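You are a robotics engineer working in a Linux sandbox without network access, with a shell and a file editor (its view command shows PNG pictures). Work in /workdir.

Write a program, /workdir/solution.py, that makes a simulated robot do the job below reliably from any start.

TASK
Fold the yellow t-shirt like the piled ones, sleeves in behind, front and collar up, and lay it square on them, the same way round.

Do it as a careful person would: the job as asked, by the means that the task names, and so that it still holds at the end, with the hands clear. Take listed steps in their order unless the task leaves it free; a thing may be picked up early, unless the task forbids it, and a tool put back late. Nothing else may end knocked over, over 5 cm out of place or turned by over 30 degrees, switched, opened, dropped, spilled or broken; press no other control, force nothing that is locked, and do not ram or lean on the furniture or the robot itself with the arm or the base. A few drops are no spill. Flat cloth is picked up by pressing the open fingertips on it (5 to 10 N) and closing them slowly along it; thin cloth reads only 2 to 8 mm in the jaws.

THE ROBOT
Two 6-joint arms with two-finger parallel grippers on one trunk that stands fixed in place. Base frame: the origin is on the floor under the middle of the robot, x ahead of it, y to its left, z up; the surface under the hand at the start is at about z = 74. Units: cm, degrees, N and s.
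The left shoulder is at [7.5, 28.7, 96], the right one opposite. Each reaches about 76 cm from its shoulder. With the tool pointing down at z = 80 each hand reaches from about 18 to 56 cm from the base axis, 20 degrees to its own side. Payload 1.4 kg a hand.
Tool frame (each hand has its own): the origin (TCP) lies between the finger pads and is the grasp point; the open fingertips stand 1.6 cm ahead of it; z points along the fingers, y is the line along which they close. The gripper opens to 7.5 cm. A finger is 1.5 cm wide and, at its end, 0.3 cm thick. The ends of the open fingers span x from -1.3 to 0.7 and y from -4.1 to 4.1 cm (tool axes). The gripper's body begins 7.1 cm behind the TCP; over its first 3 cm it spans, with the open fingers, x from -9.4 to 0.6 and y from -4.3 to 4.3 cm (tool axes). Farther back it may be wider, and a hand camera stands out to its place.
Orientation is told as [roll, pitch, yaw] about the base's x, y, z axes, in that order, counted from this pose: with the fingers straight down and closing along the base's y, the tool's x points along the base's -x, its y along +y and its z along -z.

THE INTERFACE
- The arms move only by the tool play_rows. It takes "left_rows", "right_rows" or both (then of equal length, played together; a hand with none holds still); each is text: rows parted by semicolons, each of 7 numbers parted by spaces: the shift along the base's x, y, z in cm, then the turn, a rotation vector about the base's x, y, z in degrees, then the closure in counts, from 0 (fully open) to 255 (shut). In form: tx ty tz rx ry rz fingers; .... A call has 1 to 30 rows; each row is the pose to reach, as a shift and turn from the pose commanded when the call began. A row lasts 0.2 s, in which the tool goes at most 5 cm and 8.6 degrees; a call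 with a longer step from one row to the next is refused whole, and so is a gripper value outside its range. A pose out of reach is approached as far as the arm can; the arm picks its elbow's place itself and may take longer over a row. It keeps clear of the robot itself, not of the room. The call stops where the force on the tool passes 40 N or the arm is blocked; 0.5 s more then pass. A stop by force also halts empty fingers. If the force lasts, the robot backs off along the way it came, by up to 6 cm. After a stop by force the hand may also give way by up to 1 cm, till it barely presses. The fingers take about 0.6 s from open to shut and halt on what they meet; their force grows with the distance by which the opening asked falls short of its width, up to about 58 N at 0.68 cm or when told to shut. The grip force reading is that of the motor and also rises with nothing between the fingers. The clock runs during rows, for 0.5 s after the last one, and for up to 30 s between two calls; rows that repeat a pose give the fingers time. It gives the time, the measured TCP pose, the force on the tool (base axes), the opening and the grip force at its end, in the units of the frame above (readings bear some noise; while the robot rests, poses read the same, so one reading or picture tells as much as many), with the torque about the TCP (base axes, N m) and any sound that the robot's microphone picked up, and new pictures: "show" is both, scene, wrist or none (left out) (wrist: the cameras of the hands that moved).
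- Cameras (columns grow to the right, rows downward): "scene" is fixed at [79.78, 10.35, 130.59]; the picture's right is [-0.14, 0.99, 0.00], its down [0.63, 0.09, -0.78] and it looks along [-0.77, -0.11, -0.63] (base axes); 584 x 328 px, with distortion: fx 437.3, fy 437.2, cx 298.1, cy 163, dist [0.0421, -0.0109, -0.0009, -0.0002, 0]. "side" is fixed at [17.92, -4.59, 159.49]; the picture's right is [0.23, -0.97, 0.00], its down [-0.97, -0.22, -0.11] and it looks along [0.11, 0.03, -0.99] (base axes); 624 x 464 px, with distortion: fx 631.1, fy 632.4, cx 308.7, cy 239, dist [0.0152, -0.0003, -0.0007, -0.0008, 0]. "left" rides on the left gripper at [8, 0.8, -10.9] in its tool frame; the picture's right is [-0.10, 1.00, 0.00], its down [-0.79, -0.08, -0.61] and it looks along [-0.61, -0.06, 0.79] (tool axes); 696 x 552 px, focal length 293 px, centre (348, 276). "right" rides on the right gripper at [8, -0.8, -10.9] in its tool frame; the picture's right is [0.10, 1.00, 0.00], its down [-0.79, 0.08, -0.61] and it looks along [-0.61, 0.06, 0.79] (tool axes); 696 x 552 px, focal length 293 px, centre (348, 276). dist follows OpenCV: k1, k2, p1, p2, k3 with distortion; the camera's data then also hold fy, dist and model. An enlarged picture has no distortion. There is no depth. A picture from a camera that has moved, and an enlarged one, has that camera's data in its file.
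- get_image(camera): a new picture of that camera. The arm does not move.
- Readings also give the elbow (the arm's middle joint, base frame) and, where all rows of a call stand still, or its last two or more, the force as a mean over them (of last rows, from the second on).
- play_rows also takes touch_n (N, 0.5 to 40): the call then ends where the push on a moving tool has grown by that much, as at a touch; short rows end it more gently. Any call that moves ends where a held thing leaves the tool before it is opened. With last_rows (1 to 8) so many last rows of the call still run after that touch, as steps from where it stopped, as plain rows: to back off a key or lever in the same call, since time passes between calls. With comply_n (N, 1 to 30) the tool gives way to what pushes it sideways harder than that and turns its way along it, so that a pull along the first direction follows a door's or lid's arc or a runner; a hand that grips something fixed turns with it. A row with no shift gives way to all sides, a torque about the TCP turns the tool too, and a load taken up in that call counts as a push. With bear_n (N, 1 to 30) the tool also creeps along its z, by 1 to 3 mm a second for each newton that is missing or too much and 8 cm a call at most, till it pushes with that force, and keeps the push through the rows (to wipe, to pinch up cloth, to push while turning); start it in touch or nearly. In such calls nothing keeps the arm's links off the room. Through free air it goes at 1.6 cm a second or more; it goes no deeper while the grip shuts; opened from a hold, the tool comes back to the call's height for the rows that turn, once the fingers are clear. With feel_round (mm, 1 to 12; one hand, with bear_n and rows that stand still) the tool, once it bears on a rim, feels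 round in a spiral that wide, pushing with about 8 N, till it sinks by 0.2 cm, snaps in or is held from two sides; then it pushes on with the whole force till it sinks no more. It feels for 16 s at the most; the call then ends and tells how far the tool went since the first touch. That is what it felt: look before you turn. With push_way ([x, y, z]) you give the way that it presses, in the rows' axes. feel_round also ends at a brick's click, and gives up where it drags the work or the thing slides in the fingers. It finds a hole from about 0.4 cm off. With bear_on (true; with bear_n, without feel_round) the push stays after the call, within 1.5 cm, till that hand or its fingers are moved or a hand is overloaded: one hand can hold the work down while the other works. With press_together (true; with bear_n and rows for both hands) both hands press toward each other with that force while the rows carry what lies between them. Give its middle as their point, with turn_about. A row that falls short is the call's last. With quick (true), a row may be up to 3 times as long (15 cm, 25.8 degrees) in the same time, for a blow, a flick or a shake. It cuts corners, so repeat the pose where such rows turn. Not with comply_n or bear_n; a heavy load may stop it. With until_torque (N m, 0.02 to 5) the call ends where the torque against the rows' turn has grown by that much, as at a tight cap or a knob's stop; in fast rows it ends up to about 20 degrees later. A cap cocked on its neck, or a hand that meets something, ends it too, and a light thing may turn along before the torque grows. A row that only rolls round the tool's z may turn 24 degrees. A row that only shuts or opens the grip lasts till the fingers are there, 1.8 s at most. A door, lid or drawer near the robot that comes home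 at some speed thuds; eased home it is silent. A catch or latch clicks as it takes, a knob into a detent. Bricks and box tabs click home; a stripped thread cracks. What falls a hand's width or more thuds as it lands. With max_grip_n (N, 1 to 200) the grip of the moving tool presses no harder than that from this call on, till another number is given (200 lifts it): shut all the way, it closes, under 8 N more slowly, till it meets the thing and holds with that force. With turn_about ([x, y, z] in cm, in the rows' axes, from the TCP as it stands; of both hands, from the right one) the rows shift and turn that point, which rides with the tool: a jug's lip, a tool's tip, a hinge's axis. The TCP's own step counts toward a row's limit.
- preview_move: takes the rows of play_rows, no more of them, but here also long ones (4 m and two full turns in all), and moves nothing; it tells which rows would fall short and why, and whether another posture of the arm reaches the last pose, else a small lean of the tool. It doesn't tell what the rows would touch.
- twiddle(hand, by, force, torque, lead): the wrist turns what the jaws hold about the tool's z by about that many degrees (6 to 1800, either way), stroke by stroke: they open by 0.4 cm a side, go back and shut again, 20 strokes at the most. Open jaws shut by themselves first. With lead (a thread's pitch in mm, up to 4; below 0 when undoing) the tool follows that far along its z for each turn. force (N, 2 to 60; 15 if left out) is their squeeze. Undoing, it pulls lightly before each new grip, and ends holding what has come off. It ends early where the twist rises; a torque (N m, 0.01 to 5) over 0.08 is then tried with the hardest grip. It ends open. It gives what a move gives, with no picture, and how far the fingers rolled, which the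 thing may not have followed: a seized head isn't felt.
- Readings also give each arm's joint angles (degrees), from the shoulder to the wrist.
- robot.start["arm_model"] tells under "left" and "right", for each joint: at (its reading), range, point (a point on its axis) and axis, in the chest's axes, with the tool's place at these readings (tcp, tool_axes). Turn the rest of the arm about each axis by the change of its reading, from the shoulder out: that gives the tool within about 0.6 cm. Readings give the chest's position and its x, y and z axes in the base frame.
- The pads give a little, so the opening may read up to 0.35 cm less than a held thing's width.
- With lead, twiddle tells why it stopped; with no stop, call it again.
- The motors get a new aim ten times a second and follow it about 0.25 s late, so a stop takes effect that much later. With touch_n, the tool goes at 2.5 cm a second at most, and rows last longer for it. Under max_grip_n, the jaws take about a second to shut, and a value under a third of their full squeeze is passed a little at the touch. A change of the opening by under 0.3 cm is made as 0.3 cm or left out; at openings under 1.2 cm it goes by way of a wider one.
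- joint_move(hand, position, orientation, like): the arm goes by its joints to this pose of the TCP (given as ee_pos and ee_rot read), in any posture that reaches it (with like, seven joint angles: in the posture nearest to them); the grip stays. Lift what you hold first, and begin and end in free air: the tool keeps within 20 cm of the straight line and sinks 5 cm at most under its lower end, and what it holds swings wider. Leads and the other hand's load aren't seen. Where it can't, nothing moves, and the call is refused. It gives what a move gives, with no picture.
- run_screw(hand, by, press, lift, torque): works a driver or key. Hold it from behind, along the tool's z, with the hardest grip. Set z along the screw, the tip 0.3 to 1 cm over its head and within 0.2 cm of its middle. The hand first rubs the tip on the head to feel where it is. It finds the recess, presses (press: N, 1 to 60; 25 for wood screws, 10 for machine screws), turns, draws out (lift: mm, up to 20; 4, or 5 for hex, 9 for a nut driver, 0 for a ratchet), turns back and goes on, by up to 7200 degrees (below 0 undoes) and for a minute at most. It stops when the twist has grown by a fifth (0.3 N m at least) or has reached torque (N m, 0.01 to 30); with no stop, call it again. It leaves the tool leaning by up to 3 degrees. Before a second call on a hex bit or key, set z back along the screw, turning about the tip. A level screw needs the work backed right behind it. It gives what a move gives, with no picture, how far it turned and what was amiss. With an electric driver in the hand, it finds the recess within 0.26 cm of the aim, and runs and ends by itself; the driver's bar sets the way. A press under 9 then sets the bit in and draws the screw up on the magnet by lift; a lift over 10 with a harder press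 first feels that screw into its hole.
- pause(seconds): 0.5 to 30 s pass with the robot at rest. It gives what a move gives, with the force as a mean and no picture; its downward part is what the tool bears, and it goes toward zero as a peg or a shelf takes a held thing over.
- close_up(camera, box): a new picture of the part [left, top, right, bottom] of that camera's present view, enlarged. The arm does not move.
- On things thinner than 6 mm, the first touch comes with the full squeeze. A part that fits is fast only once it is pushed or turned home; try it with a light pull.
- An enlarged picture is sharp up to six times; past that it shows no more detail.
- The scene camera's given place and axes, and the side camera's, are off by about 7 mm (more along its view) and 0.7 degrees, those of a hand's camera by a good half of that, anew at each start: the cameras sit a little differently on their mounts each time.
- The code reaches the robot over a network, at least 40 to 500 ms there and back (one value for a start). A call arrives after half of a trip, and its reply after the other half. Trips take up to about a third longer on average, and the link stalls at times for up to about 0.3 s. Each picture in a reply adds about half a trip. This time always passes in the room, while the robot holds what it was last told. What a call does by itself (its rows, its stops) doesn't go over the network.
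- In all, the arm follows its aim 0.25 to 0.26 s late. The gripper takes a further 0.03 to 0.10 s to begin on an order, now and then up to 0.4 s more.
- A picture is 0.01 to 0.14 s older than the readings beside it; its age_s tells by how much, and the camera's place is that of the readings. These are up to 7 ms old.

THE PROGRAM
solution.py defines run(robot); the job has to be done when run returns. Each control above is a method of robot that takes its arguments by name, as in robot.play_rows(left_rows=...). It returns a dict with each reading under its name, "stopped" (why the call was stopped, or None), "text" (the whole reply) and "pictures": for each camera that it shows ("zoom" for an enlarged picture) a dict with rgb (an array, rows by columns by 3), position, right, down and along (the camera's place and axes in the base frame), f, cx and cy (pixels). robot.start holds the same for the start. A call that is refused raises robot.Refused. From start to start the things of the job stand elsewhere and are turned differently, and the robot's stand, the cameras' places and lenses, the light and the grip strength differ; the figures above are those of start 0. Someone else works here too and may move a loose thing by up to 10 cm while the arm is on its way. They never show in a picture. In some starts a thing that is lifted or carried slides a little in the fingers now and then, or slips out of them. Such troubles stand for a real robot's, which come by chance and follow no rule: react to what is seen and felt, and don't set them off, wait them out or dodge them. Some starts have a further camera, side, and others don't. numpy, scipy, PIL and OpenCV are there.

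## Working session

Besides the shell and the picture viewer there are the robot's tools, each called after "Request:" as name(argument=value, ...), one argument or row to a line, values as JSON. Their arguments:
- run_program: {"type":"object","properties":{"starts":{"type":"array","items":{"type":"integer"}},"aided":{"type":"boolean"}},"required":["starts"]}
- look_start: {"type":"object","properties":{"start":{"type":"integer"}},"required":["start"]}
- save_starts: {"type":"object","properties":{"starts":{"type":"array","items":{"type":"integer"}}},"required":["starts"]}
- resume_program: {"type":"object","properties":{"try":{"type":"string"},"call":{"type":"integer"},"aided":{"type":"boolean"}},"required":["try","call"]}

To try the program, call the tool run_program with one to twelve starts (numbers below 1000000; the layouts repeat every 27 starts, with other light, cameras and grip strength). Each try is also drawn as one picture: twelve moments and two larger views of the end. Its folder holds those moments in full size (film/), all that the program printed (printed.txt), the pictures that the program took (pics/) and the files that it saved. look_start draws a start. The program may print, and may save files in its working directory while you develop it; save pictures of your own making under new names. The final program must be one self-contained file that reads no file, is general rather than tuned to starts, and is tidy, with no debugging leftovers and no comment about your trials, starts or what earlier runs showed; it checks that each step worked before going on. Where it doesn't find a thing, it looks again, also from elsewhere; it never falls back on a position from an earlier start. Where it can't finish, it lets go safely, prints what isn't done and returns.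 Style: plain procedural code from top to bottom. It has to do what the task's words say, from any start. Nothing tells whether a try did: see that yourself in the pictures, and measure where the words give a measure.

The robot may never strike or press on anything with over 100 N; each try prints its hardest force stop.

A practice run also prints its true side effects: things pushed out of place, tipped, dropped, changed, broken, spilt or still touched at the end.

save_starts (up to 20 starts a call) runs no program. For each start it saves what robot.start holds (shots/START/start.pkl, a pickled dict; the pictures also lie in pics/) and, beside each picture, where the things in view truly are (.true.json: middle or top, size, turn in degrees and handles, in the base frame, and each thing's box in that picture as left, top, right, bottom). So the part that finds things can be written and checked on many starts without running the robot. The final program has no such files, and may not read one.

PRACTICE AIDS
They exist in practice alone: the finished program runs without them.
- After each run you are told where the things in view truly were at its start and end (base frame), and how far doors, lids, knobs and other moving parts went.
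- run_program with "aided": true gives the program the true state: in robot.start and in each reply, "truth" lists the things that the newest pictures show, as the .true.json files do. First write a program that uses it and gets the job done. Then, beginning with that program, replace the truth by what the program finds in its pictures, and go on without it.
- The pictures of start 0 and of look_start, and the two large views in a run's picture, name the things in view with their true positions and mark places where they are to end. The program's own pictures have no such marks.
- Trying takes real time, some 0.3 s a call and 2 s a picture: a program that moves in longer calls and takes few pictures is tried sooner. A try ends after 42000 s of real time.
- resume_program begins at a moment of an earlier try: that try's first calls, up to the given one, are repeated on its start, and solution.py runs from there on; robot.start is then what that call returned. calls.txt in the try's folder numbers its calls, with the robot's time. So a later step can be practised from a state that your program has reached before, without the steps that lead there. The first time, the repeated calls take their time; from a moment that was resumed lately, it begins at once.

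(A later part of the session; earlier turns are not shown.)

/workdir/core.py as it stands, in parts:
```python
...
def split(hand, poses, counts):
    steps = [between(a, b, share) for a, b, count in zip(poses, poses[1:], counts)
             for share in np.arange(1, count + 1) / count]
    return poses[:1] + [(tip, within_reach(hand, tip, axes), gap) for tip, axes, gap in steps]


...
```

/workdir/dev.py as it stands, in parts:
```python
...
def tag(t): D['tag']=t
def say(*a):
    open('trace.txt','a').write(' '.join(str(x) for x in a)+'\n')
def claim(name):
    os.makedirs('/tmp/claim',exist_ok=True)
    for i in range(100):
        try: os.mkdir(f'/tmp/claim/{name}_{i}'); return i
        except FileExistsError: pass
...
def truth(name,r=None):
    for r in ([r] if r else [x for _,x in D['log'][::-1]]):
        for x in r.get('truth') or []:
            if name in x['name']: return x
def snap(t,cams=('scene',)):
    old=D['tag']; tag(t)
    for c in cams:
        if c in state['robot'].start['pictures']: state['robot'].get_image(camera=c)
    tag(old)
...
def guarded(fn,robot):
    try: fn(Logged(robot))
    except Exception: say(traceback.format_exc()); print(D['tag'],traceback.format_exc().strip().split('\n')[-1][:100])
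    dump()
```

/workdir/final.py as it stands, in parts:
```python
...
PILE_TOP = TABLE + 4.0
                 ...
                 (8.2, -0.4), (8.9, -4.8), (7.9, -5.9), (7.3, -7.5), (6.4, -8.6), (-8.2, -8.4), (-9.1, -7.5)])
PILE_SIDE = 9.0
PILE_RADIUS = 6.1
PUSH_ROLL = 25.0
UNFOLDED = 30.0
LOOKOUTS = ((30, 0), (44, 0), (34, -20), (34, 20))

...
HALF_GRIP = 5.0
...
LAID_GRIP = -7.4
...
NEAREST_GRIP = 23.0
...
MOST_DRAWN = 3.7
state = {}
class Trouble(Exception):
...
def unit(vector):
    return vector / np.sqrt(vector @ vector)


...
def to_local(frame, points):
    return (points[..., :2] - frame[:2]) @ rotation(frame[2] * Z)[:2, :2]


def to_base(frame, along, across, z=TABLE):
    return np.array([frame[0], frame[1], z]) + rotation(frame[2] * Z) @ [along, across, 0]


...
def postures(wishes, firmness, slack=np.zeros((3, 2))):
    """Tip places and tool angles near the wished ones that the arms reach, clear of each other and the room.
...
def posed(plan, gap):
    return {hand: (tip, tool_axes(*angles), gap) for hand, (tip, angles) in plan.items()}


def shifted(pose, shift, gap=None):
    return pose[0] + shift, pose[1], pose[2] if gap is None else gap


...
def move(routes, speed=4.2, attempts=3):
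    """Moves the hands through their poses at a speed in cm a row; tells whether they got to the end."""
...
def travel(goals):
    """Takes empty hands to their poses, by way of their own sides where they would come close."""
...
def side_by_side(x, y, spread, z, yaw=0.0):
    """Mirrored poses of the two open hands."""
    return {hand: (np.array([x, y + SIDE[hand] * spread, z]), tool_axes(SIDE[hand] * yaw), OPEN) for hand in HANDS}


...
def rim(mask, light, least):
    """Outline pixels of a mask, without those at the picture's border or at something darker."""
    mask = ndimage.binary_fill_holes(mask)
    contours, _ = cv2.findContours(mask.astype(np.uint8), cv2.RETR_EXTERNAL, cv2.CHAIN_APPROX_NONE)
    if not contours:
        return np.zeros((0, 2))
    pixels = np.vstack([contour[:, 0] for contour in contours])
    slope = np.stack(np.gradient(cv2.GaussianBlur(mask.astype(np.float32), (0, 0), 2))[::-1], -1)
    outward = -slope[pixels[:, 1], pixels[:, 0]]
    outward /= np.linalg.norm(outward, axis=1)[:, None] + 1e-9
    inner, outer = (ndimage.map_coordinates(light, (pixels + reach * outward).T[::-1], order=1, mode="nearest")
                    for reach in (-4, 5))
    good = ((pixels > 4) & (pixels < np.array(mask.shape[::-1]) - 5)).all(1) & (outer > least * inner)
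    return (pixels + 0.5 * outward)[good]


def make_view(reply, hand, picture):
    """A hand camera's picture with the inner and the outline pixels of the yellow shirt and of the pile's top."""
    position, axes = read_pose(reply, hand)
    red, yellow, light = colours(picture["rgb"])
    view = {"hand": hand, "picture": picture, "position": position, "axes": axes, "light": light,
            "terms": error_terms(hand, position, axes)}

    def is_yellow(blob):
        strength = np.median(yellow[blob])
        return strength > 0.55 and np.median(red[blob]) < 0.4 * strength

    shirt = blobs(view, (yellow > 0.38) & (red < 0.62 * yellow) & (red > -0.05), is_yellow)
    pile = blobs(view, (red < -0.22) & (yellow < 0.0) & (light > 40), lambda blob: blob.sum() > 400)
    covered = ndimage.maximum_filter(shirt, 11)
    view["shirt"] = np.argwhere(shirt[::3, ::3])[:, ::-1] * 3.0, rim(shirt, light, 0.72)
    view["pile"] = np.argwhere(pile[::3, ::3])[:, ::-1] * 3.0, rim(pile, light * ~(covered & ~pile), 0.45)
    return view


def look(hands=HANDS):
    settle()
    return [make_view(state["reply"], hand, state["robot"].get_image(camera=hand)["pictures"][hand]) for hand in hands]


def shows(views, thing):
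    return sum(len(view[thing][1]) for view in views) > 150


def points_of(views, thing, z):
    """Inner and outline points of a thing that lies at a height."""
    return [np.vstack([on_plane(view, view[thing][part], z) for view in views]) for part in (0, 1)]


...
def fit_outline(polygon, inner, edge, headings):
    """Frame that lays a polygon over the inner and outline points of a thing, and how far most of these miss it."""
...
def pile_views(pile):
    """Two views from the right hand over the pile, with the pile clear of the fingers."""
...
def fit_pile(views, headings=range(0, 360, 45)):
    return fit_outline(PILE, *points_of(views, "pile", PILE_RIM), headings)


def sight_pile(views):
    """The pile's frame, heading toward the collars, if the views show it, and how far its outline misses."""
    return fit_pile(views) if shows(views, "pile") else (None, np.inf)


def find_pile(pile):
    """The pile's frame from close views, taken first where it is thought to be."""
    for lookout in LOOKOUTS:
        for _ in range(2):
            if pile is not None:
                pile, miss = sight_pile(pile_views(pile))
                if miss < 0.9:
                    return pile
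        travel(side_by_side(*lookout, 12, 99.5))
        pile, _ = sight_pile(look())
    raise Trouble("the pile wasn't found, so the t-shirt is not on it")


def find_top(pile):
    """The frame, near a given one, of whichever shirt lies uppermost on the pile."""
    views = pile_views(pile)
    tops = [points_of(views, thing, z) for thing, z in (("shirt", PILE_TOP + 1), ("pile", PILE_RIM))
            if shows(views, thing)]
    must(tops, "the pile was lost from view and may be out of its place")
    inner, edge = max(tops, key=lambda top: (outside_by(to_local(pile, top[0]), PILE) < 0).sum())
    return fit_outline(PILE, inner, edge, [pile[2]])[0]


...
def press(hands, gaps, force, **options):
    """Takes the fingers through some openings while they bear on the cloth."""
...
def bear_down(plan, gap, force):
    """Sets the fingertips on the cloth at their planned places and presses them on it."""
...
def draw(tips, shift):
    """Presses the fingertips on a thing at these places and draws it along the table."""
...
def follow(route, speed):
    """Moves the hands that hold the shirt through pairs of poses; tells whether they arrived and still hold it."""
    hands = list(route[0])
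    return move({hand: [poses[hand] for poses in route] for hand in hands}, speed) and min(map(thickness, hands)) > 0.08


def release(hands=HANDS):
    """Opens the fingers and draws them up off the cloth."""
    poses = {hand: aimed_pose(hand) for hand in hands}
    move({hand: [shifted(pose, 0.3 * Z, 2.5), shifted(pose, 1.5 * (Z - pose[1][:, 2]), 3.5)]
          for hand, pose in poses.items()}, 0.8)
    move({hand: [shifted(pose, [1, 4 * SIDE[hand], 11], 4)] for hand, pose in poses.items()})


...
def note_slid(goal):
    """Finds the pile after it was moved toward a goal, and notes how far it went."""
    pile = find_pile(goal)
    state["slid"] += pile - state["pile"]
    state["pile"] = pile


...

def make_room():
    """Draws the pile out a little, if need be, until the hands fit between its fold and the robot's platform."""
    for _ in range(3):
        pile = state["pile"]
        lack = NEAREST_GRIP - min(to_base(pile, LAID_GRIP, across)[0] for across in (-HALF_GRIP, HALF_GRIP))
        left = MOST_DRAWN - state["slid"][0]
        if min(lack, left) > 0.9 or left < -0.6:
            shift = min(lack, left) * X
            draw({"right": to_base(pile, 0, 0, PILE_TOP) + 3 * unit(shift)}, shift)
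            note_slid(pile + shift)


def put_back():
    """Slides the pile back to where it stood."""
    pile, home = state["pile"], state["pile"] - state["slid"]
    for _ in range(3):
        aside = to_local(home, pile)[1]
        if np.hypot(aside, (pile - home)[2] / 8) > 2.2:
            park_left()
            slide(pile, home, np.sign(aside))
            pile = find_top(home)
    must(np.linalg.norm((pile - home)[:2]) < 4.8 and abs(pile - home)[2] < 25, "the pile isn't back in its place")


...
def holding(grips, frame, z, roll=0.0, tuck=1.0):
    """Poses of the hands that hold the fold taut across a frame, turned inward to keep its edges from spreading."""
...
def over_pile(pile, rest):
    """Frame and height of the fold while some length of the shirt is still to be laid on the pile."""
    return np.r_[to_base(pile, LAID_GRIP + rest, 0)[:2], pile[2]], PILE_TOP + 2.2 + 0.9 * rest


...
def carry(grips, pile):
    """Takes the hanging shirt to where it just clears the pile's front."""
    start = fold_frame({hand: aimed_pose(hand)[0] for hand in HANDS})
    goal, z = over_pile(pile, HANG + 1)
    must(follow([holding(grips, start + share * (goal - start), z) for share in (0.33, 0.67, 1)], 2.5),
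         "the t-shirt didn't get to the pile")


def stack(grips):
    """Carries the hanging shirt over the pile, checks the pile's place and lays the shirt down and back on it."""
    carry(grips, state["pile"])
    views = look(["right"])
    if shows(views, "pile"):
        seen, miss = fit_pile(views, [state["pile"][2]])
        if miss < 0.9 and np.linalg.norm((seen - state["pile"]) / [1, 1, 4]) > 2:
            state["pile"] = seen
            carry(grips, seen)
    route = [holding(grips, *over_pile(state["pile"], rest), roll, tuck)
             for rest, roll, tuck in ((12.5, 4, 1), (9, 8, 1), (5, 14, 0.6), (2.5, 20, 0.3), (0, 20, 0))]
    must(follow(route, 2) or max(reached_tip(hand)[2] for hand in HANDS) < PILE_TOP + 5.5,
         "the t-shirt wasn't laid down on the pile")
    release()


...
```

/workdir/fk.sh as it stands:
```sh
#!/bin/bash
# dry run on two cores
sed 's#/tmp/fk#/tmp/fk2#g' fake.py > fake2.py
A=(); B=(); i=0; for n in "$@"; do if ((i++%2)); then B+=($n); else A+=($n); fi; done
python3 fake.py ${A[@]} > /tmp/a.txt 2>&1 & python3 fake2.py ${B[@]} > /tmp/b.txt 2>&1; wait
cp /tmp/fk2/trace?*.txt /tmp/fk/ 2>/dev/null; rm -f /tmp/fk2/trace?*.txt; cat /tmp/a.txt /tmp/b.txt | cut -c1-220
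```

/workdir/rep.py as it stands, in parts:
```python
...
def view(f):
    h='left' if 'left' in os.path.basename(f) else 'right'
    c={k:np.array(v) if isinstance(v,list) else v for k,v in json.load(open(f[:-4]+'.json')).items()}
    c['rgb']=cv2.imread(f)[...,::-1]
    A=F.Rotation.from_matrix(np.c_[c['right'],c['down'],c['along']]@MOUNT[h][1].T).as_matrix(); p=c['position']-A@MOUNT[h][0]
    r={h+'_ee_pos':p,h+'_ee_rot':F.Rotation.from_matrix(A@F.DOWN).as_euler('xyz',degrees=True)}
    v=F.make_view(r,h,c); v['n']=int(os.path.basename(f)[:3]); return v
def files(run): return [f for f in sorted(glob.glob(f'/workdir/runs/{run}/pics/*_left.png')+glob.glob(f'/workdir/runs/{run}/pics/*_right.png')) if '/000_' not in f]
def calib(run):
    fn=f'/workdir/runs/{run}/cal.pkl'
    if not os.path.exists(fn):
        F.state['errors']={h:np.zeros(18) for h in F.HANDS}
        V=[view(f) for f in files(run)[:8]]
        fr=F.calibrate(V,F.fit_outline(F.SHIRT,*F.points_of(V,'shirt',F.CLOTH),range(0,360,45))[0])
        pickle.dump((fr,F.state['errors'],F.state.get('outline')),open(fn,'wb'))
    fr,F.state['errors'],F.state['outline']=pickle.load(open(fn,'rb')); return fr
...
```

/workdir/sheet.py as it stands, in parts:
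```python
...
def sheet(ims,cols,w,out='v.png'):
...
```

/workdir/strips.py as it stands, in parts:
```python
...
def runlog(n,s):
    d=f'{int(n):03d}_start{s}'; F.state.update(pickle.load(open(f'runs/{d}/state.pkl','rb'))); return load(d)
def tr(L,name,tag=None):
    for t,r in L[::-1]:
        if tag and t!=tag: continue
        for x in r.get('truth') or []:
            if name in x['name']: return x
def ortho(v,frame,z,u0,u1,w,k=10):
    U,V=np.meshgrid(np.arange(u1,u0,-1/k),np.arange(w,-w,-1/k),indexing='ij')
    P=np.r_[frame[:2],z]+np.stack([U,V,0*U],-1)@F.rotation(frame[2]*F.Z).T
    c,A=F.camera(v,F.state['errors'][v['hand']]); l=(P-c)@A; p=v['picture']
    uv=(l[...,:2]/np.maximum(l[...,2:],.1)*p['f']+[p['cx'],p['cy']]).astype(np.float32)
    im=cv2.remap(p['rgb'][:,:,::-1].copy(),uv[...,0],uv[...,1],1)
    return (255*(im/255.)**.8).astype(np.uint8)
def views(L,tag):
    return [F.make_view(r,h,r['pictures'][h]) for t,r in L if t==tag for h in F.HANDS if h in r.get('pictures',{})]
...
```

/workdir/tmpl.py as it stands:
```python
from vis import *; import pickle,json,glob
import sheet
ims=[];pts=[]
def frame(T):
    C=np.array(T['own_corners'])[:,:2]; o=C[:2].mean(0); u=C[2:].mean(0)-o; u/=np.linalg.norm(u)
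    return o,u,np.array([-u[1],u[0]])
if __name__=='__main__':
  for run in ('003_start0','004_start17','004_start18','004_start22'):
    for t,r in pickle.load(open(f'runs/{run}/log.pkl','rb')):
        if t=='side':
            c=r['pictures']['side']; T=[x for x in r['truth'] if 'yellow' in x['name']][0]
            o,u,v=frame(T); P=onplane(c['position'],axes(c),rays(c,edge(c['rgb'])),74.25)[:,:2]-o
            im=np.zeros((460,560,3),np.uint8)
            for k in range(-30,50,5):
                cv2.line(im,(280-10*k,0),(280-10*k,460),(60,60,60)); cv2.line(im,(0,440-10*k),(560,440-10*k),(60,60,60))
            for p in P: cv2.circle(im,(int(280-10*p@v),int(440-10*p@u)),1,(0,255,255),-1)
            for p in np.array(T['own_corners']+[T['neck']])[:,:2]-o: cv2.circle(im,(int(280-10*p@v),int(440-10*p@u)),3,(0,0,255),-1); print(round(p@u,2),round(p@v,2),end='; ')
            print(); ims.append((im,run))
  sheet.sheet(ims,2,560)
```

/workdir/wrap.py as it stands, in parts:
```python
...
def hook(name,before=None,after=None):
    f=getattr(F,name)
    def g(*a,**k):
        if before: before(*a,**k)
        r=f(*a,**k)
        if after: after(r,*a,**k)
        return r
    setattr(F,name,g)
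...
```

```bash
cd /workdir; cat > fin2.py <<'E'
"""Unaided runs: strip before the half fold, hanging view and the laid packet."""
import sys,sheet
from rep import *
from strips import ortho
def parts(run):
    calib(run); fs=files(run); V=[view(f) for f in fs[8:] if 'right' in os.path.basename(f)]
    i=max(k for k,v in enumerate(V) if len(v['pile'][0])>1500 and len(v['shirt'][0])>300 and np.median(v['shirt'][0][:,1])<330 and abs(np.median(v['shirt'][0][:,0])-300)<90 and v['position'][2]>92 and v['axes'][2,2]>-.85)
    piles=[v for v in V[:i-1]][-2:]
    pile=F.fit_pile(piles[-1:],range(-45,46,45))[0]
    return V[i-1],V[i],V[i+1:i+3],pile
if __name__=='__main__':
    ims=[];hs=[]
    runs=[os.path.basename(d) for a in sys.argv[1:] for d in sorted(glob.glob(f'runs/{int(a.split(":")[0]):03d}_start*')) if ':' not in a or d.split('start')[1] in a.split(':')[1].split(',')]
    for run in runs:
        try: s,h,e,pile=parts(run)
        except Exception as x: print(run,x); continue
        o=[ortho(v,pile,79.3,-14,14,14,12) for v in e]; k=int(np.argmin([abs(F.to_local(pile,v['picture']['position'])[1]) for v in e]))
        im=np.where((o[k].sum(2)==0)[...,None],o[1-k],o[k]); cv2.rectangle(im,(168-108,168-119+5),(168+108,168+119+5),(0,255,0),1)
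        ims.append((im,run)); hs.append((h['picture']['rgb'][:400,100:500,::-1].copy(),run))
    sheet.sheet(ims,4,400); sheet.sheet(hs,4,400,'v2.png')
E
python3 fin2.py 29
```

```text
(no output)
```

View /workdir/v.png

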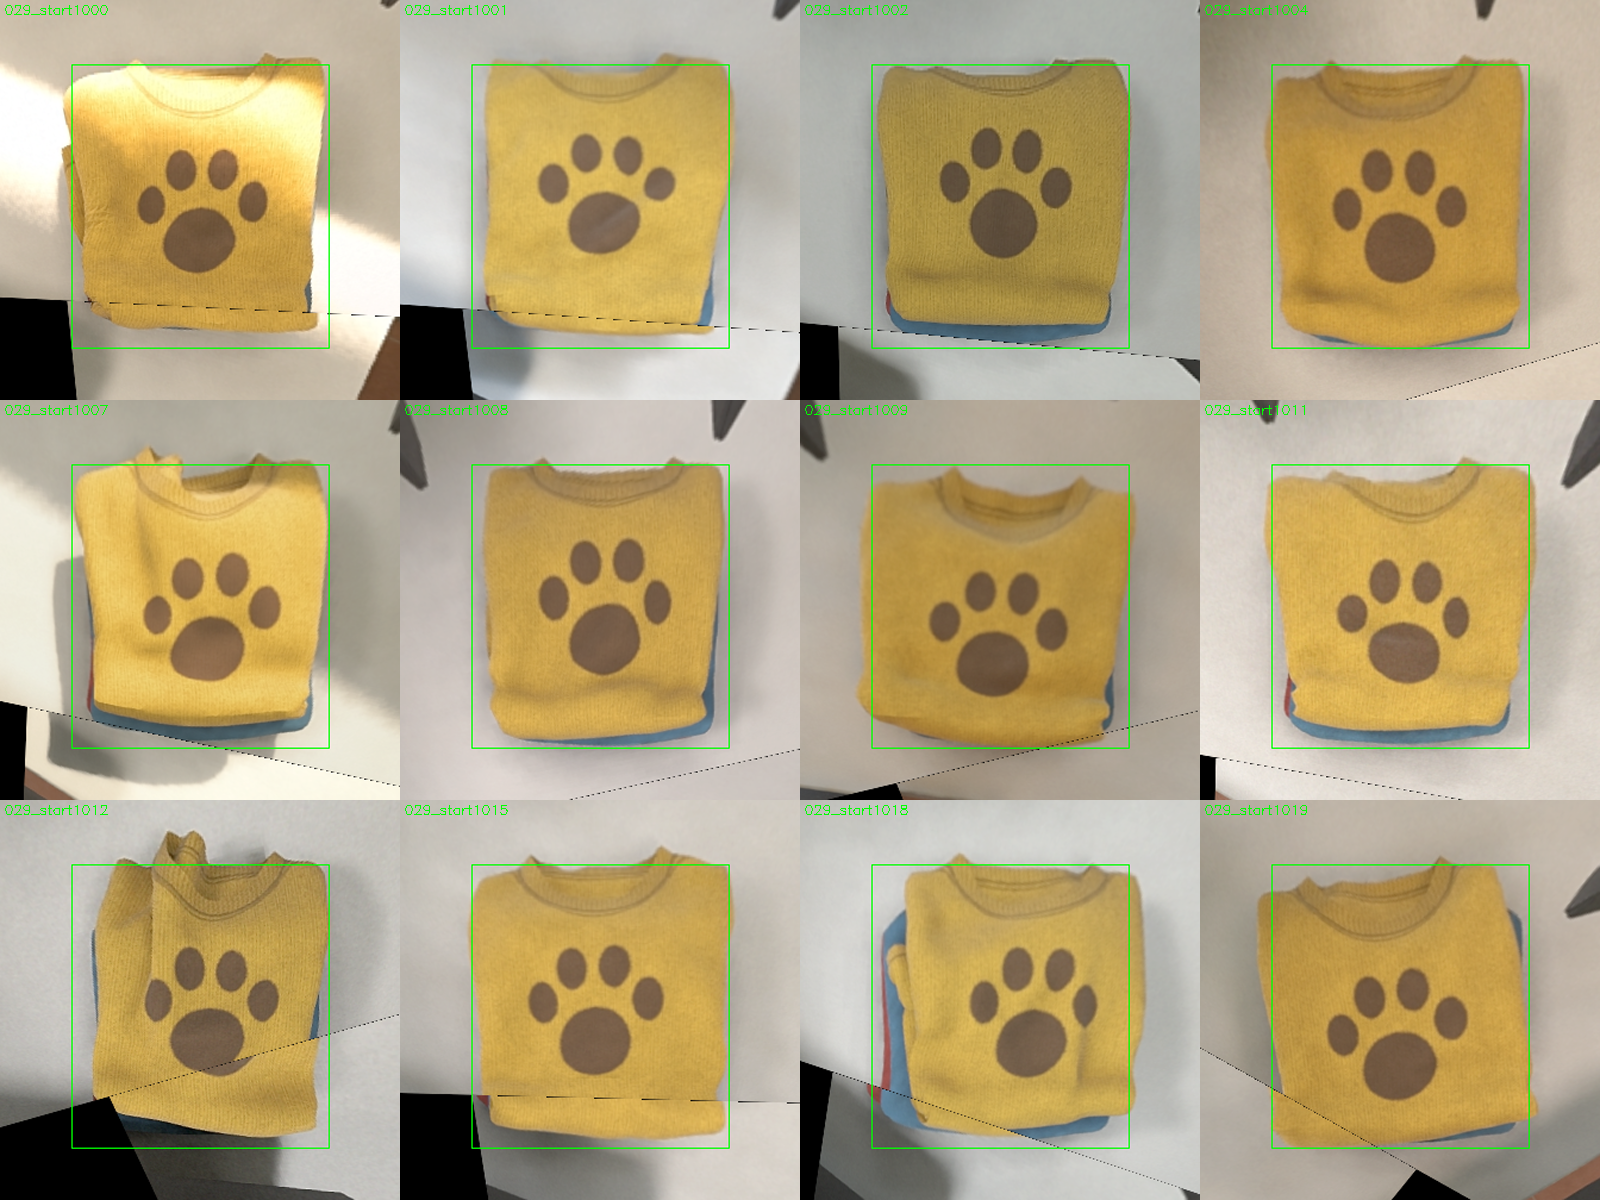

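View /workdir/v2.png

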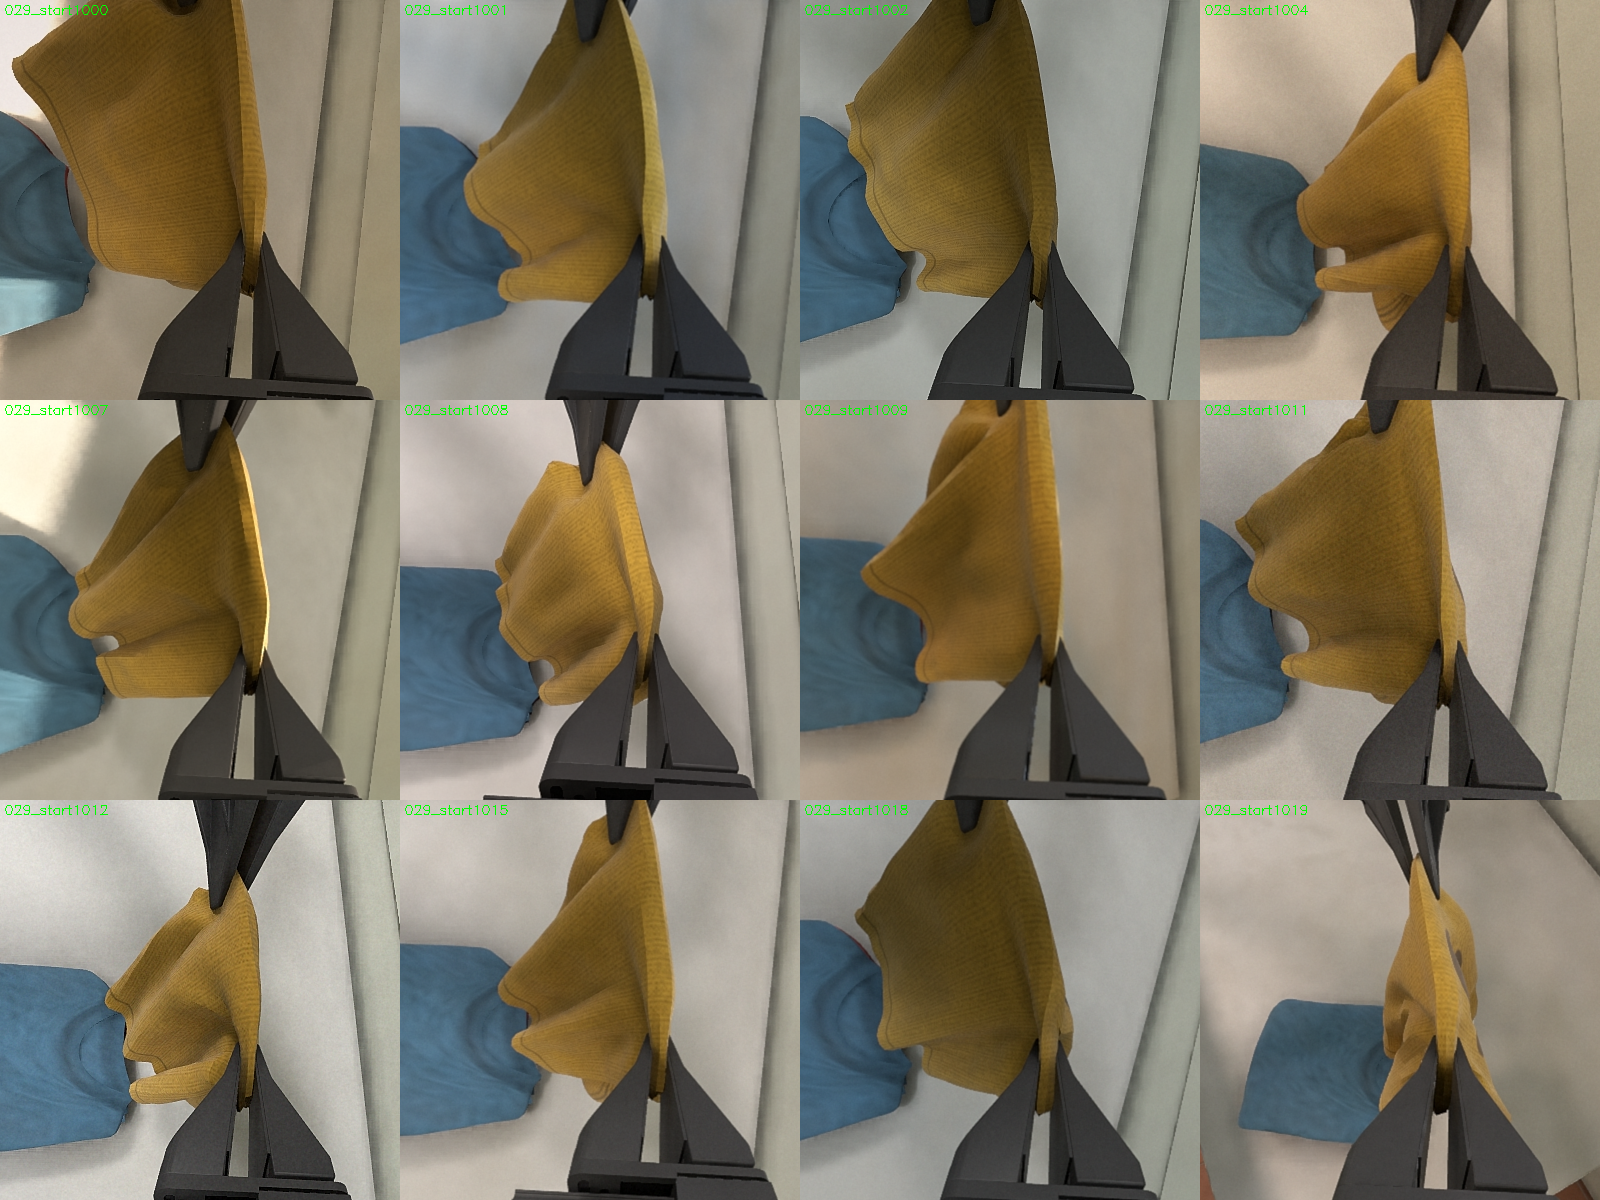

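```bash
cd /workdir; awk '{printf "%s:%s:%s ",$1,$2,substr($4,1,2)}' runs/029_start1009/calls.txt; echo; grep -l STOP runs/02[5-8]*/trace.txt; grep -h -B1 -A2 STOP runs/02[5-8]*/trace.txt | cut -c1-220 | head -20; grep -A2 "\[draw\]" runs/02[0-8]_start10/trace.txt | cut -c1-170 | tail -24
python3 - <<'E'
s=open('/workdir/final.py').read()
s=s.replace('''& (outer > least * inner)''','''& (outer > least * inner) & (outer > DARK + 5)''').replace("(light > 40), lambda","(light > DARK), lambda")
s=s.replace("LOOKOUTS = (","DARK = 40\nLOOKOUTS = (")
s=s.replace('''"""Outline pixels of a mask, without those at the picture's border or at something darker."""''','''"""Outline pixels of a mask, without those at the picture's border, at something darker or in deep shadow."""''')
open('/workdir/final.py','w').write(s)
E
cat > pstat.py <<'E'
import glob,sys,re,os,numpy as np,pickle
import final as F, rep
from strips import runlog,views,tr
np.set_printoptions(precision=2,suppress=True,linewidth=200)
def stat(name,V,true=None):
    if not F.shows(V,'pile'): print(name,'not shown'); return
    P=F.points_of(V,'pile',F.PILE_RIM); best,m=F.fit_outline(F.PILE,*P,range(0,360,45))
    oth=[F.fit_outline(F.PILE,*P,[best[2]+a]) for a in (90,180,270)]
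    print(name,best,f'{m:.2f}',np.array([o[1] for o in oth if abs((o[0][2]-best[2]+180)%360-180)>30]),'' if true is None else best-true,len(P[1]))
for d in sorted(glob.glob(f'runs/{sys.argv[1]}_start*')):
    n,s=re.findall(r'\d+',d)
    if os.path.exists(d+'/log.pkl'):
        L=runlog(n,s); B=tr(L,'blue','survey') or tr(L,'blue'); stat(d,views(L,'pile')[:2],np.r_[B['centre'][:2],B['yaw']+90])
    else:
        r=os.path.basename(d); rep.calib(r); fs=rep.files(r); k=max(i for i,f in enumerate(fs[:16]) if 'left' in os.path.basename(f))
        stat(d,[rep.view(f) for f in fs[k+2:k+4]])
E
(python3 pstat.py 029 > /tmp/a.txt; python3 pstat.py 026 >>/tmp/a.txt) & (python3 pstat.py 028 > /tmp/b.txt;python3 pstat.py 027 >> /tmp/b.txt); wait; cat /tmp/a.txt /tmp/b.txt
```

```text
1:2.2:pa 2:2.7:ge 3:3.3:ge 4:5.6:pl 5:8.2:pa 6:8.5:ge 7:9.2:ge 8:12.1:pl 9:14.4:pa 10:14.8:ge 11:15.5:ge 12:18.1:pl 13:20.4:pa 14:20.9:ge 15:21.5:ge 16:27.2:pl 17:29.1:pl 18:30.9:pl 19:33.7:pl 20:35.6:pl 21:39.1:pl 22:41.5:pa 23:41.8:ge 24:42.5:ge 25:46.5:pl 26:48.9:pa 27:49.3:ge 28:51.4:pl 29:53.0:pl 30:55.9:pl 31:57.8:pl 32:59.6:pl 33:61.0:pa 34:62.7:pl 35:65.0:pl 36:67.2:pl 37:69.5:pl 38:71.8:pl 39:73.7:pl 40:76.0:pl 41:78.3:pl 42:80.4:pl 43:82.7:pl 44:86.7:pl 45:89.0:pa 46:89.4:ge 47:90.1:ge 48:94.2:pl 49:96.2:pa 50:96.6:ge 51:98.7:pl 52:100.4:pl 53:102.7:pl 54:104.6:pl 55:106.3:pl 56:107.8:pa 57:109.4:pl 58:111.1:pl 59:113.9:pl 60:116.4:pl 61:118.4:pl 62:120.7:pl 63:122.8:pl 64:124.8:pl 65:127.0:pl 66:130.9:pl 67:133.3:pa 68:133.7:ge 69:134.3:ge 70:140.1:pl 71:142.5:pa 72:142.8:ge 73:146.7:pl 74:149.1:pa 75:149.5:ge 76:153.9:pl 77:156.0:pl 78:159.1:pl 79:161.2:pl 80:163.5:pl 81:166.0:pa 82:166.3:ge 83:170.1:pl 84:172.4:pa 85:172.8:ge 86:178.4:pl 87:180.8:pa 88:181.1:ge 89:183.9:pl 90:185.3:pa 91:187.0:pl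 92:188.7:pl 93:190.4:pl 94:194.2:pl 95:196.3:pl 96:198.4:pl 97:200.9:pl 98:203.2:pl 99:205.6:pa 100:206.0:ge 101:208.9:pl 102:211.4:pl 103:213.6:pl 104:215.8:pl 105:219.2:pl 106:221.6:pl 107:224.0:pa 108:224.4:ge 109:228.2:pl 110:230.6:pa 111:231.0:ge 112:232.5:pl 113:235.2:pl 114:237.3:pl 115:240.2:pl 116:242.1:pl 117:245.0:pl 118:247.4:pa 119:247.8:ge 120:251.6:pl 121:253.9:pa 122:254.3:ge 
#16 [draw] play_rows n=12 t=23.2 real=54
    l tip=[35.32 10.34 80.19] rot=[-2.8 -6.7 -2.3] F=[1.1, 0.0, -0.8] gap=2.91 g=0.1
    r tip=[ 35.78 -11.84  80.32] rot=[0. 0. 3.] F=[1.1, -0.2, 0.5] gap=2.93 g=0.0
#17 [draw] play_rows n=5 t=24.8 real=59
    l tip=[35.35 10.3  74.91] rot=[-2.9 -6.9 -2.2] F=[-0.7, 0.8, 0.6] gap=2.91 g=0.2
#18 [draw] play_rows n=4 t=26.3 real=86
    l tip=[35.42 10.33 74.06] rot=[-3.  -7.  -2.1] F=[-0.6, 0.73, 3.96] gap=2.91 g=0.1
#19 [draw] play_rows n=5 t=27.9 real=146
    r tip=[ 35.85 -11.86  74.87] rot=[-0.1  0.2  2.8] F=[-1.2, -0.9, 1.8] gap=2.93 g=0.1
#20 [draw] play_rows n=4 t=29.3 real=208
    r tip=[ 35.88 -11.83  74.15] rot=[0.  0.1 2.8] F=[-0.2, -0.07, 6.24] gap=2.93 g=0.1
#21 [draw] play_rows n=10 t=31.9 real=316
    l tip=[25.9  10.   74.36] rot=[-4.5 -7.8 -2.1] F=[5.2, -0.3, 11.6] gap=2.91 g=0.0
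    r tip=[ 26.13 -11.62  74.21] rot=[ 0.3 -1.   3.1] F=[4.0, 1.6, 9.7] gap=2.93 g=0.0
#22 [draw] play_rows n=5 t=33.5 real=356
    l tip=[26.04  9.92 84.68] rot=[-4.  -7.2 -2.1] F=[0.7, 0.6, -3.0] gap=2.91 g=0.2
    r tip=[ 26.4  -11.6   84.28] rot=[ 0.1 -0.7  2.9] F=[0.6, -0.7, -1.0] gap=2.93 g=0.1
runs/029_start1000 [ 32.94 -40.81  24.29] 0.39 [1.42 0.64 1.35]  1167
runs/029_start1001 [ 29.53 -39.02  24.35] 0.19 [1.05 0.5  1.11]  1052
runs/029_start1002 [ 38.24 -42.87  28.27] 0.26 [1.11 0.5  1.09]  1121
runs/029_start1004 [ 38.34 -32.09   4.61] 0.21 [1.07 0.47 1.1 ]  1085
runs/029_start1007 [ 37.7  -44.13  34.91] 0.23 [0.99 0.48 0.94]  1074
runs/029_start1008 [ 40.69 -34.92   6.04] 0.21 [1.06 0.48 1.1 ]  1077
runs/029_start1009 [ 35.4  -40.94  -0.08] 0.24 [1.05 0.46 1.06]  1073
runs/029_start1011 [ 43.02 -40.77  30.59] 0.17 [1.05 0.48 1.09]  1096
runs/029_start1012 [ 25.38 -33.2    5.81] 0.23 [0.75 0.52 0.81]  744
runs/029_start1015 [ 27.58 -30.24  22.07] 0.18 [1.03 0.46 1.11]  1019
runs/029_start1018 [ 32.85 -33.38  39.16] 0.26 [1.05 0.51 1.07]  1053
runs/029_start1019 [ 33.03 -26.81 -30.47] 0.27 [1.14 0.48 1.11]  1006
runs/026_start19 not shown
runs/028_start0 [ 36.79 -39.05  24.29] 0.18 [1.05 0.47 1.07] [-0.21  0.15  0.29] 1149
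runs/028_start13 [ 25.01 -33.08   6.28] 0.23 [0.81 0.51 0.84] [-0.19 -0.28  0.28] 776
runs/028_start16 [ 27.57 -30.2   21.81] 0.22 [1.03 0.5  1.07] [-0.23  0.1   0.81] 954
runs/028_start18 [ 32.19 -37.11  17.76] 0.18 [1.02 0.43 1.05] [-0.71  0.69 -0.24] 1067
runs/028_start19 [ 32.76 -33.5   39.52] 0.28 [1.05 0.52 1.08] [-0.14 -0.4   1.52] 1073
runs/028_start2 [ 29.45 -39.06  24.83] 0.24 [1.03 0.51 1.09] [-0.85  0.44 -1.17] 1087
runs/028_start20 [ 32.98 -26.71 -30.77] 0.22 [1.13 0.46 1.16] [-0.52 -0.01  0.23] 1010
runs/028_start24 [ 34.15 -40.04  14.33] 0.19 [1.07 0.44 1.08] [-0.95  0.46 -0.67] 1194
runs/028_start26 [ 38.24 -46.99  11.04] 0.29 [1.11 0.53 1.12] [-0.46 -0.19  1.04] 1078
runs/028_start3 [ 38.35 -43.14  28.48] 0.25 [1.1  0.52 1.04] [ 0.35 -0.14  0.48] 1115
runs/028_start8 [ 37.74 -44.03  35.05] 0.23 [0.99 0.47 1.  ] [-0.46 -0.13  1.05] 1085
runs/028_start9 [ 40.25 -34.94   5.48] 0.17 [1.03 0.47 1.09] [-0.35 -0.04  0.48] 1070
runs/027_start1 [ 33.23 -41.21  24.61] 0.24 [1.04 0.5  1.1 ] [-0.17 -0.01 -0.39] 1082
runs/027_start12 [ 42.77 -40.73  30.22] 0.21 [1.03 0.46 1.05] [-0.43  0.47  0.22] 1111
runs/027_start15 [ 41.88 -49.38  22.74] 0.30 [1.12 0.53 1.1 ] [-0.22 -0.08  0.74] 1086
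runs/027_start16 [ 27.65 -30.37  21.97] 0.22 [1.05 0.49 1.07] [-0.15 -0.07  0.97] 963
runs/027_start19 [ 32.68 -33.42  39.29] 0.26 [1.05 0.48 1.09] [-0.22 -0.32  1.29] 1068
runs/027_start2 [ 29.46 -39.11  24.88] 0.22 [1.02 0.52 1.12] [-0.84  0.39 -1.12] 1089
runs/027_start22 [ 35.83 -35.36  14.13] 0.20 [1.   0.46 1.05] [-1.07  0.34 -0.87] 1145
runs/027_start25 [ 44.61 -41.56  -5.42] 0.16 [1.1  0.45 1.08] [ 0.51  0.34 -0.42] 1014
runs/027_start3 [ 38.31 -43.12  28.64] 0.23 [1.04 0.51 1.02] [ 0.31 -0.12  0.64] 1116
runs/027_start5 [ 38.27 -32.12   4.38] 0.21 [1.06 0.48 1.08] [-0.13 -0.32  0.38] 1118
runs/027_start7 [ 40.61 -42.56  10.07] 0.23 [1.04 0.45 1.05] [0.61 0.24 1.07] 1088
runs/027_start8 [ 37.73 -43.99  34.89] 0.23 [1.   0.46 1.02] [-0.47 -0.09  0.89] 1082
```

```bash
cd /workdir; for s in 1012 1007 1018 1019 1008 1002; do ls runs/029_start$s/film | tr '\n' ' '; echo; done; python3 - <<'E'
import cv2,glob,sheet
ims=[]
for s in (1012,1007,1018,1019,1008,1002,1000,1004):
    fs=sorted(glob.glob(f'runs/029_start{s}/film/*'))
    for f in ([fs[9]] if s==1012 else fs[8:]):
        ims.append((cv2.imread(f)[60:,:300].copy(),f'{s} '+f[-11:-4]))
sheet.sheet(ims,6,266)
E
```

```text
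00_0s.png 01_17s.png 02_44s.png 03_63s.png 04_81s.png 05_106s.png 06_125s.png 07_160s.png 08_190s.png 09_227s.png 10_287s.png 11_323s.png 
00_0s.png 01_18s.png 02_30s.png 03_48s.png 04_67s.png 05_80s.png 06_101s.png 07_115s.png 08_139s.png 09_165s.png 10_185s.png 11_215s.png 
00_0s.png 01_12s.png 02_27s.png 03_44s.png 04_55s.png 05_68s.png 06_80s.png 07_91s.png 08_105s.png 09_126s.png 10_143s.png 11_156s.png 
00_0s.png 01_12s.png 02_32s.png 03_43s.png 04_53s.png 05_70s.png 06_82s.png 07_99s.png 08_111s.png 09_126s.png 10_148s.png 11_162s.png 
00_0s.png 01_18s.png 02_33s.png 03_52s.png 04_74s.png 05_92s.png 06_105s.png 07_127s.png 08_153s.png 09_182s.png 10_203s.png 11_234s.png 
00_0s.png 01_19s.png 02_32s.png 03_52s.png 04_72s.png 05_84s.png 06_105s.png 07_120s.png 08_144s.png 09_174s.png 10_196s.png 11_222s.png 
```

View /workdir/v.png

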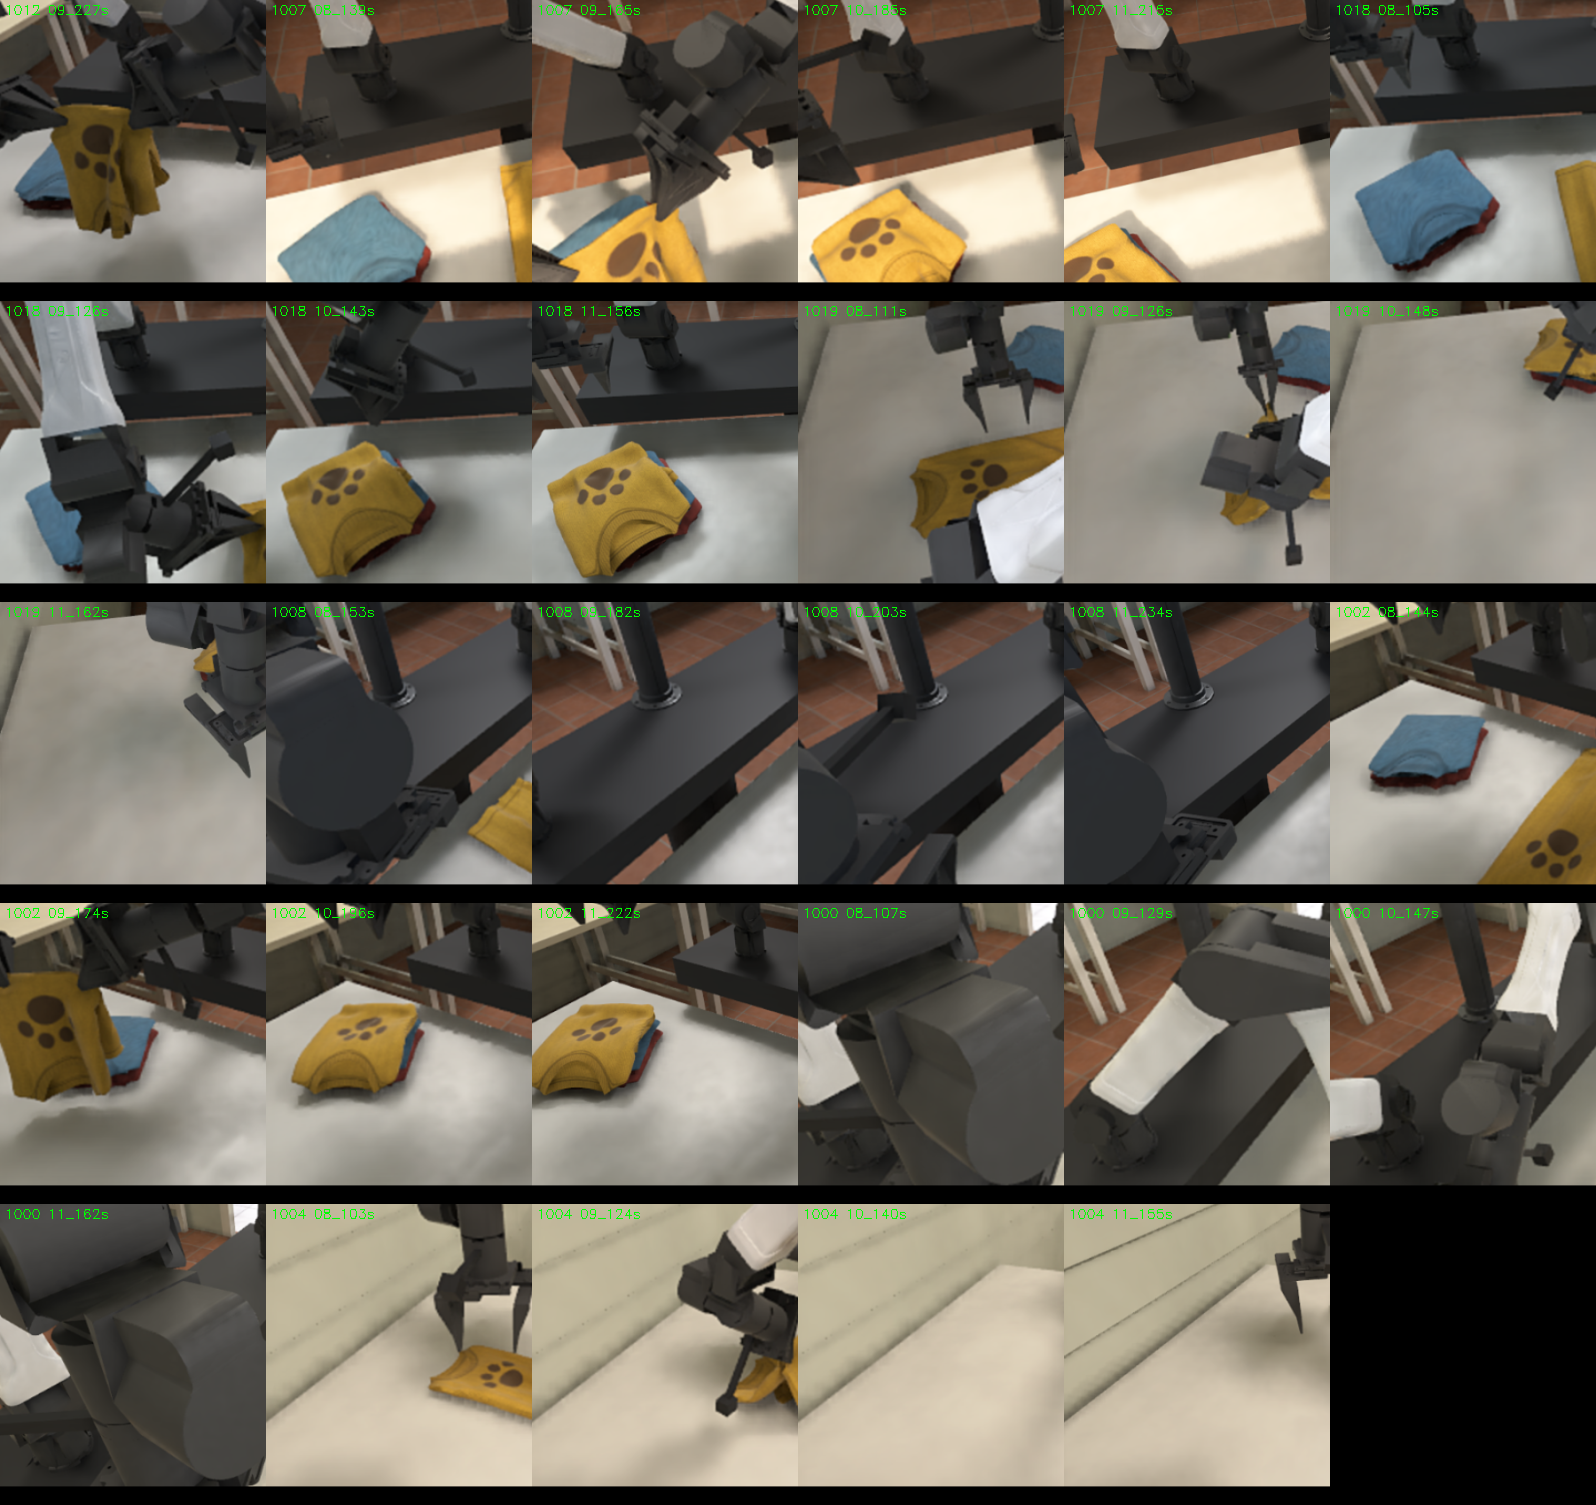

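```bash
cd /workdir; python3 - <<'E'
s=open('/workdir/final.py').read()
old=s[s.index('def find_pile(pile):'):s.index('def find_top(pile):')]
new='''def find_pile(pile):
    """The pile's frame from close views, once they fit well and confirm the way that it was thought to lie."""
    for lookout in LOOKOUTS:
        for _ in range(2):
            if pile is not None:
                heading = pile[2]
                pile, miss = sight_pile(pile_views(pile))
                if miss < PILE_MISS and abs(pile[2] - heading) < 35:
                    return pile
        travel(side_by_side(*lookout, 12, 99.5))
        pile, _ = sight_pile(look())
    raise Trouble("the pile wasn't found, so the t-shirt is not on it")


'''
s=s.replace(old,new).replace("if miss < 0.9 and np.linalg","if miss < PILE_MISS and np.linalg").replace("PILE_SIDE = 9.0\n","PILE_MISS = 0.7\nPILE_SIDE = 9.0\n")
old=s[s.index('def make_room():'):s.index('def put_back():')]
new='''def lack_of_room(pile):
    """How much nearer the pile's fold lies to the robot's platform than the hands and their cameras need."""
    nearest = min(to_base(pile, LAID_GRIP, across)[0] for across in (-HALF_GRIP, HALF_GRIP))
    return NEAREST_GRIP + max(pile[2] - 25, 0) / 4 - nearest


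def make_room():
    """Draws the pile out a little, if need be, until the hands fit between its fold and the robot's platform."""
    for _ in range(3):
        pile = state["pile"]
        shift = min(lack_of_room(pile), MOST_DRAWN - state["slid"][0]) * X
        if shift[0] > 0.9 or state["slid"][0] > MOST_DRAWN + 0.6:
            draw({"right": to_base(pile, 0, 0, PILE_TOP) + 3 * unit(shift)}, shift)
            note_slid(pile + shift)


'''
s=s.replace(old,new)
open('/workdir/final.py','w').write(s)
E
python3 lay.py 1 2 3 8 13 16 19 12
cat > solution.py <<'E'
import sys; sys.path.insert(0,'/workdir')
from wrap import *
def ysay(t): say(t,{k:v for k,v in (truth('yellow') or {}).items() if k not in('box','name')})
def shot(t):
    tag(t); F.look(); snap(t); ysay(t)
def stack(grips):
    F.carry(grips,F.state['pile']); shot('hang1'); pile=F.state['pile']
    def route(): return [F.holding(grips,*F.over_pile(pile,rest),roll,tuck) for rest,roll,tuck in ((12.5,4,1),(9,8,1),(5,14,.6),(2.5,20,.3),(0,20,0))]
    F.follow(route(),2); shot('laid1')
    F.TUCK=20.
    r=route(); F.follow(r[-2::-1]+[F.holding(grips,*F.over_pile(pile,F.HANG+1))],2.5); shot('hang2')
    F.follow(r,2); shot('laid2')
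    F.release()
F.stack=stack
def pat():
    pile=F.state['pile']; tag('pat')
    for ac in (-4.5,0,4.5):
        plan,_=F.postures({'right':(F.to_base(pile,-6,ac,81.5),np.array([pile[2]-90,15,0]))},{'right':[.05,.1,.1]})
        p=F.posed(plan,2)['right']; F.travel({'right':F.shifted(p,3*F.Z)}); F.bear_down(plan,2,8); F.press(['right'],[2]*6,8)
        F.move({'right':[F.shifted(p,4*F.Z)]})
    F.pile_views(pile); ysay('patted')
def main(robot):
    k=claim('t')
    if k%4==3: hook('inspect',None,lambda *a:pat())
    F.run(robot)
def run(robot): guarded(main,robot)
E
./fk.sh 3 19 13 7; rm -rf /tmp/claim/t_*; grep -h Trace /tmp/fk/trace{3,19,13,7}.txt
```

```text
 1 [ 33.4 -41.2  25.0] d 0.0 | [  0.1   0.0] | [  0.2   0.0] | [  0.6   0.0] [-12  -1 -56] [ 5 20 26] room 1.0 arm 5.9 j 6
 2 [ 32.1 -39.5  26.0] d 1.8 | [  0.1   0.0] | [  0.4  -0.0] | [  0.7  -0.0] [-18   1 -51] [ 0 20 26] room 1.1 arm 5.7 j 6
 3 [ 35.7 -38.6  28.0] d 0.0 | [  0.0   0.0] | [  0.1   0.0] | [  0.3  -0.0] [ -9   7 -53] [ 0 21 23] room 1.2 arm 4.6 j 7
 8 [ 34.3 -38.1  34.0] d 0.0 | [  0.2   0.0] | [  0.4  -0.0] | [  0.6  -0.0] [-19   3 -52] [ 1 21 25] room 1.1 arm 4.6 j 7
13 [ 28.9 -32.8   6.0] d 3.7 | [ -0.0   0.0] | [  0.1  -0.0] | [  0.6  -0.0] [ -4   3 -28] [ 4 20 32] room 1.1 arm 5.8 j 9
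16 [ 31.5 -30.3  21.0] d 3.7 | [  0.0   0.0] | [  0.1  -0.0] | [  0.4   0.0] [-10   3 -28] [ 8 20 32] room 1.0 arm 5.0 j 6
19 [ 35.2 -33.1  38.0] d 2.3 | [  0.2  -0.0] | [  0.4  -0.0] | [  0.6  -0.1] [-20   7 -50] [ 0 20 25] room 1.0 arm 4.9 j 14
12 [ 40.2 -36.0  30.0] d 0.0 | [  0.0   0.0] | [  0.0   0.0] | [  0.1   0.0] [ -2  14 -53] [ 0 21 23] room 2.8 arm 4.6 j 8
3 room 3 time 158 {}
13 room 3 time 145 {}
19 room 3 time 144 {}
7 room 3 time 185 {}
```

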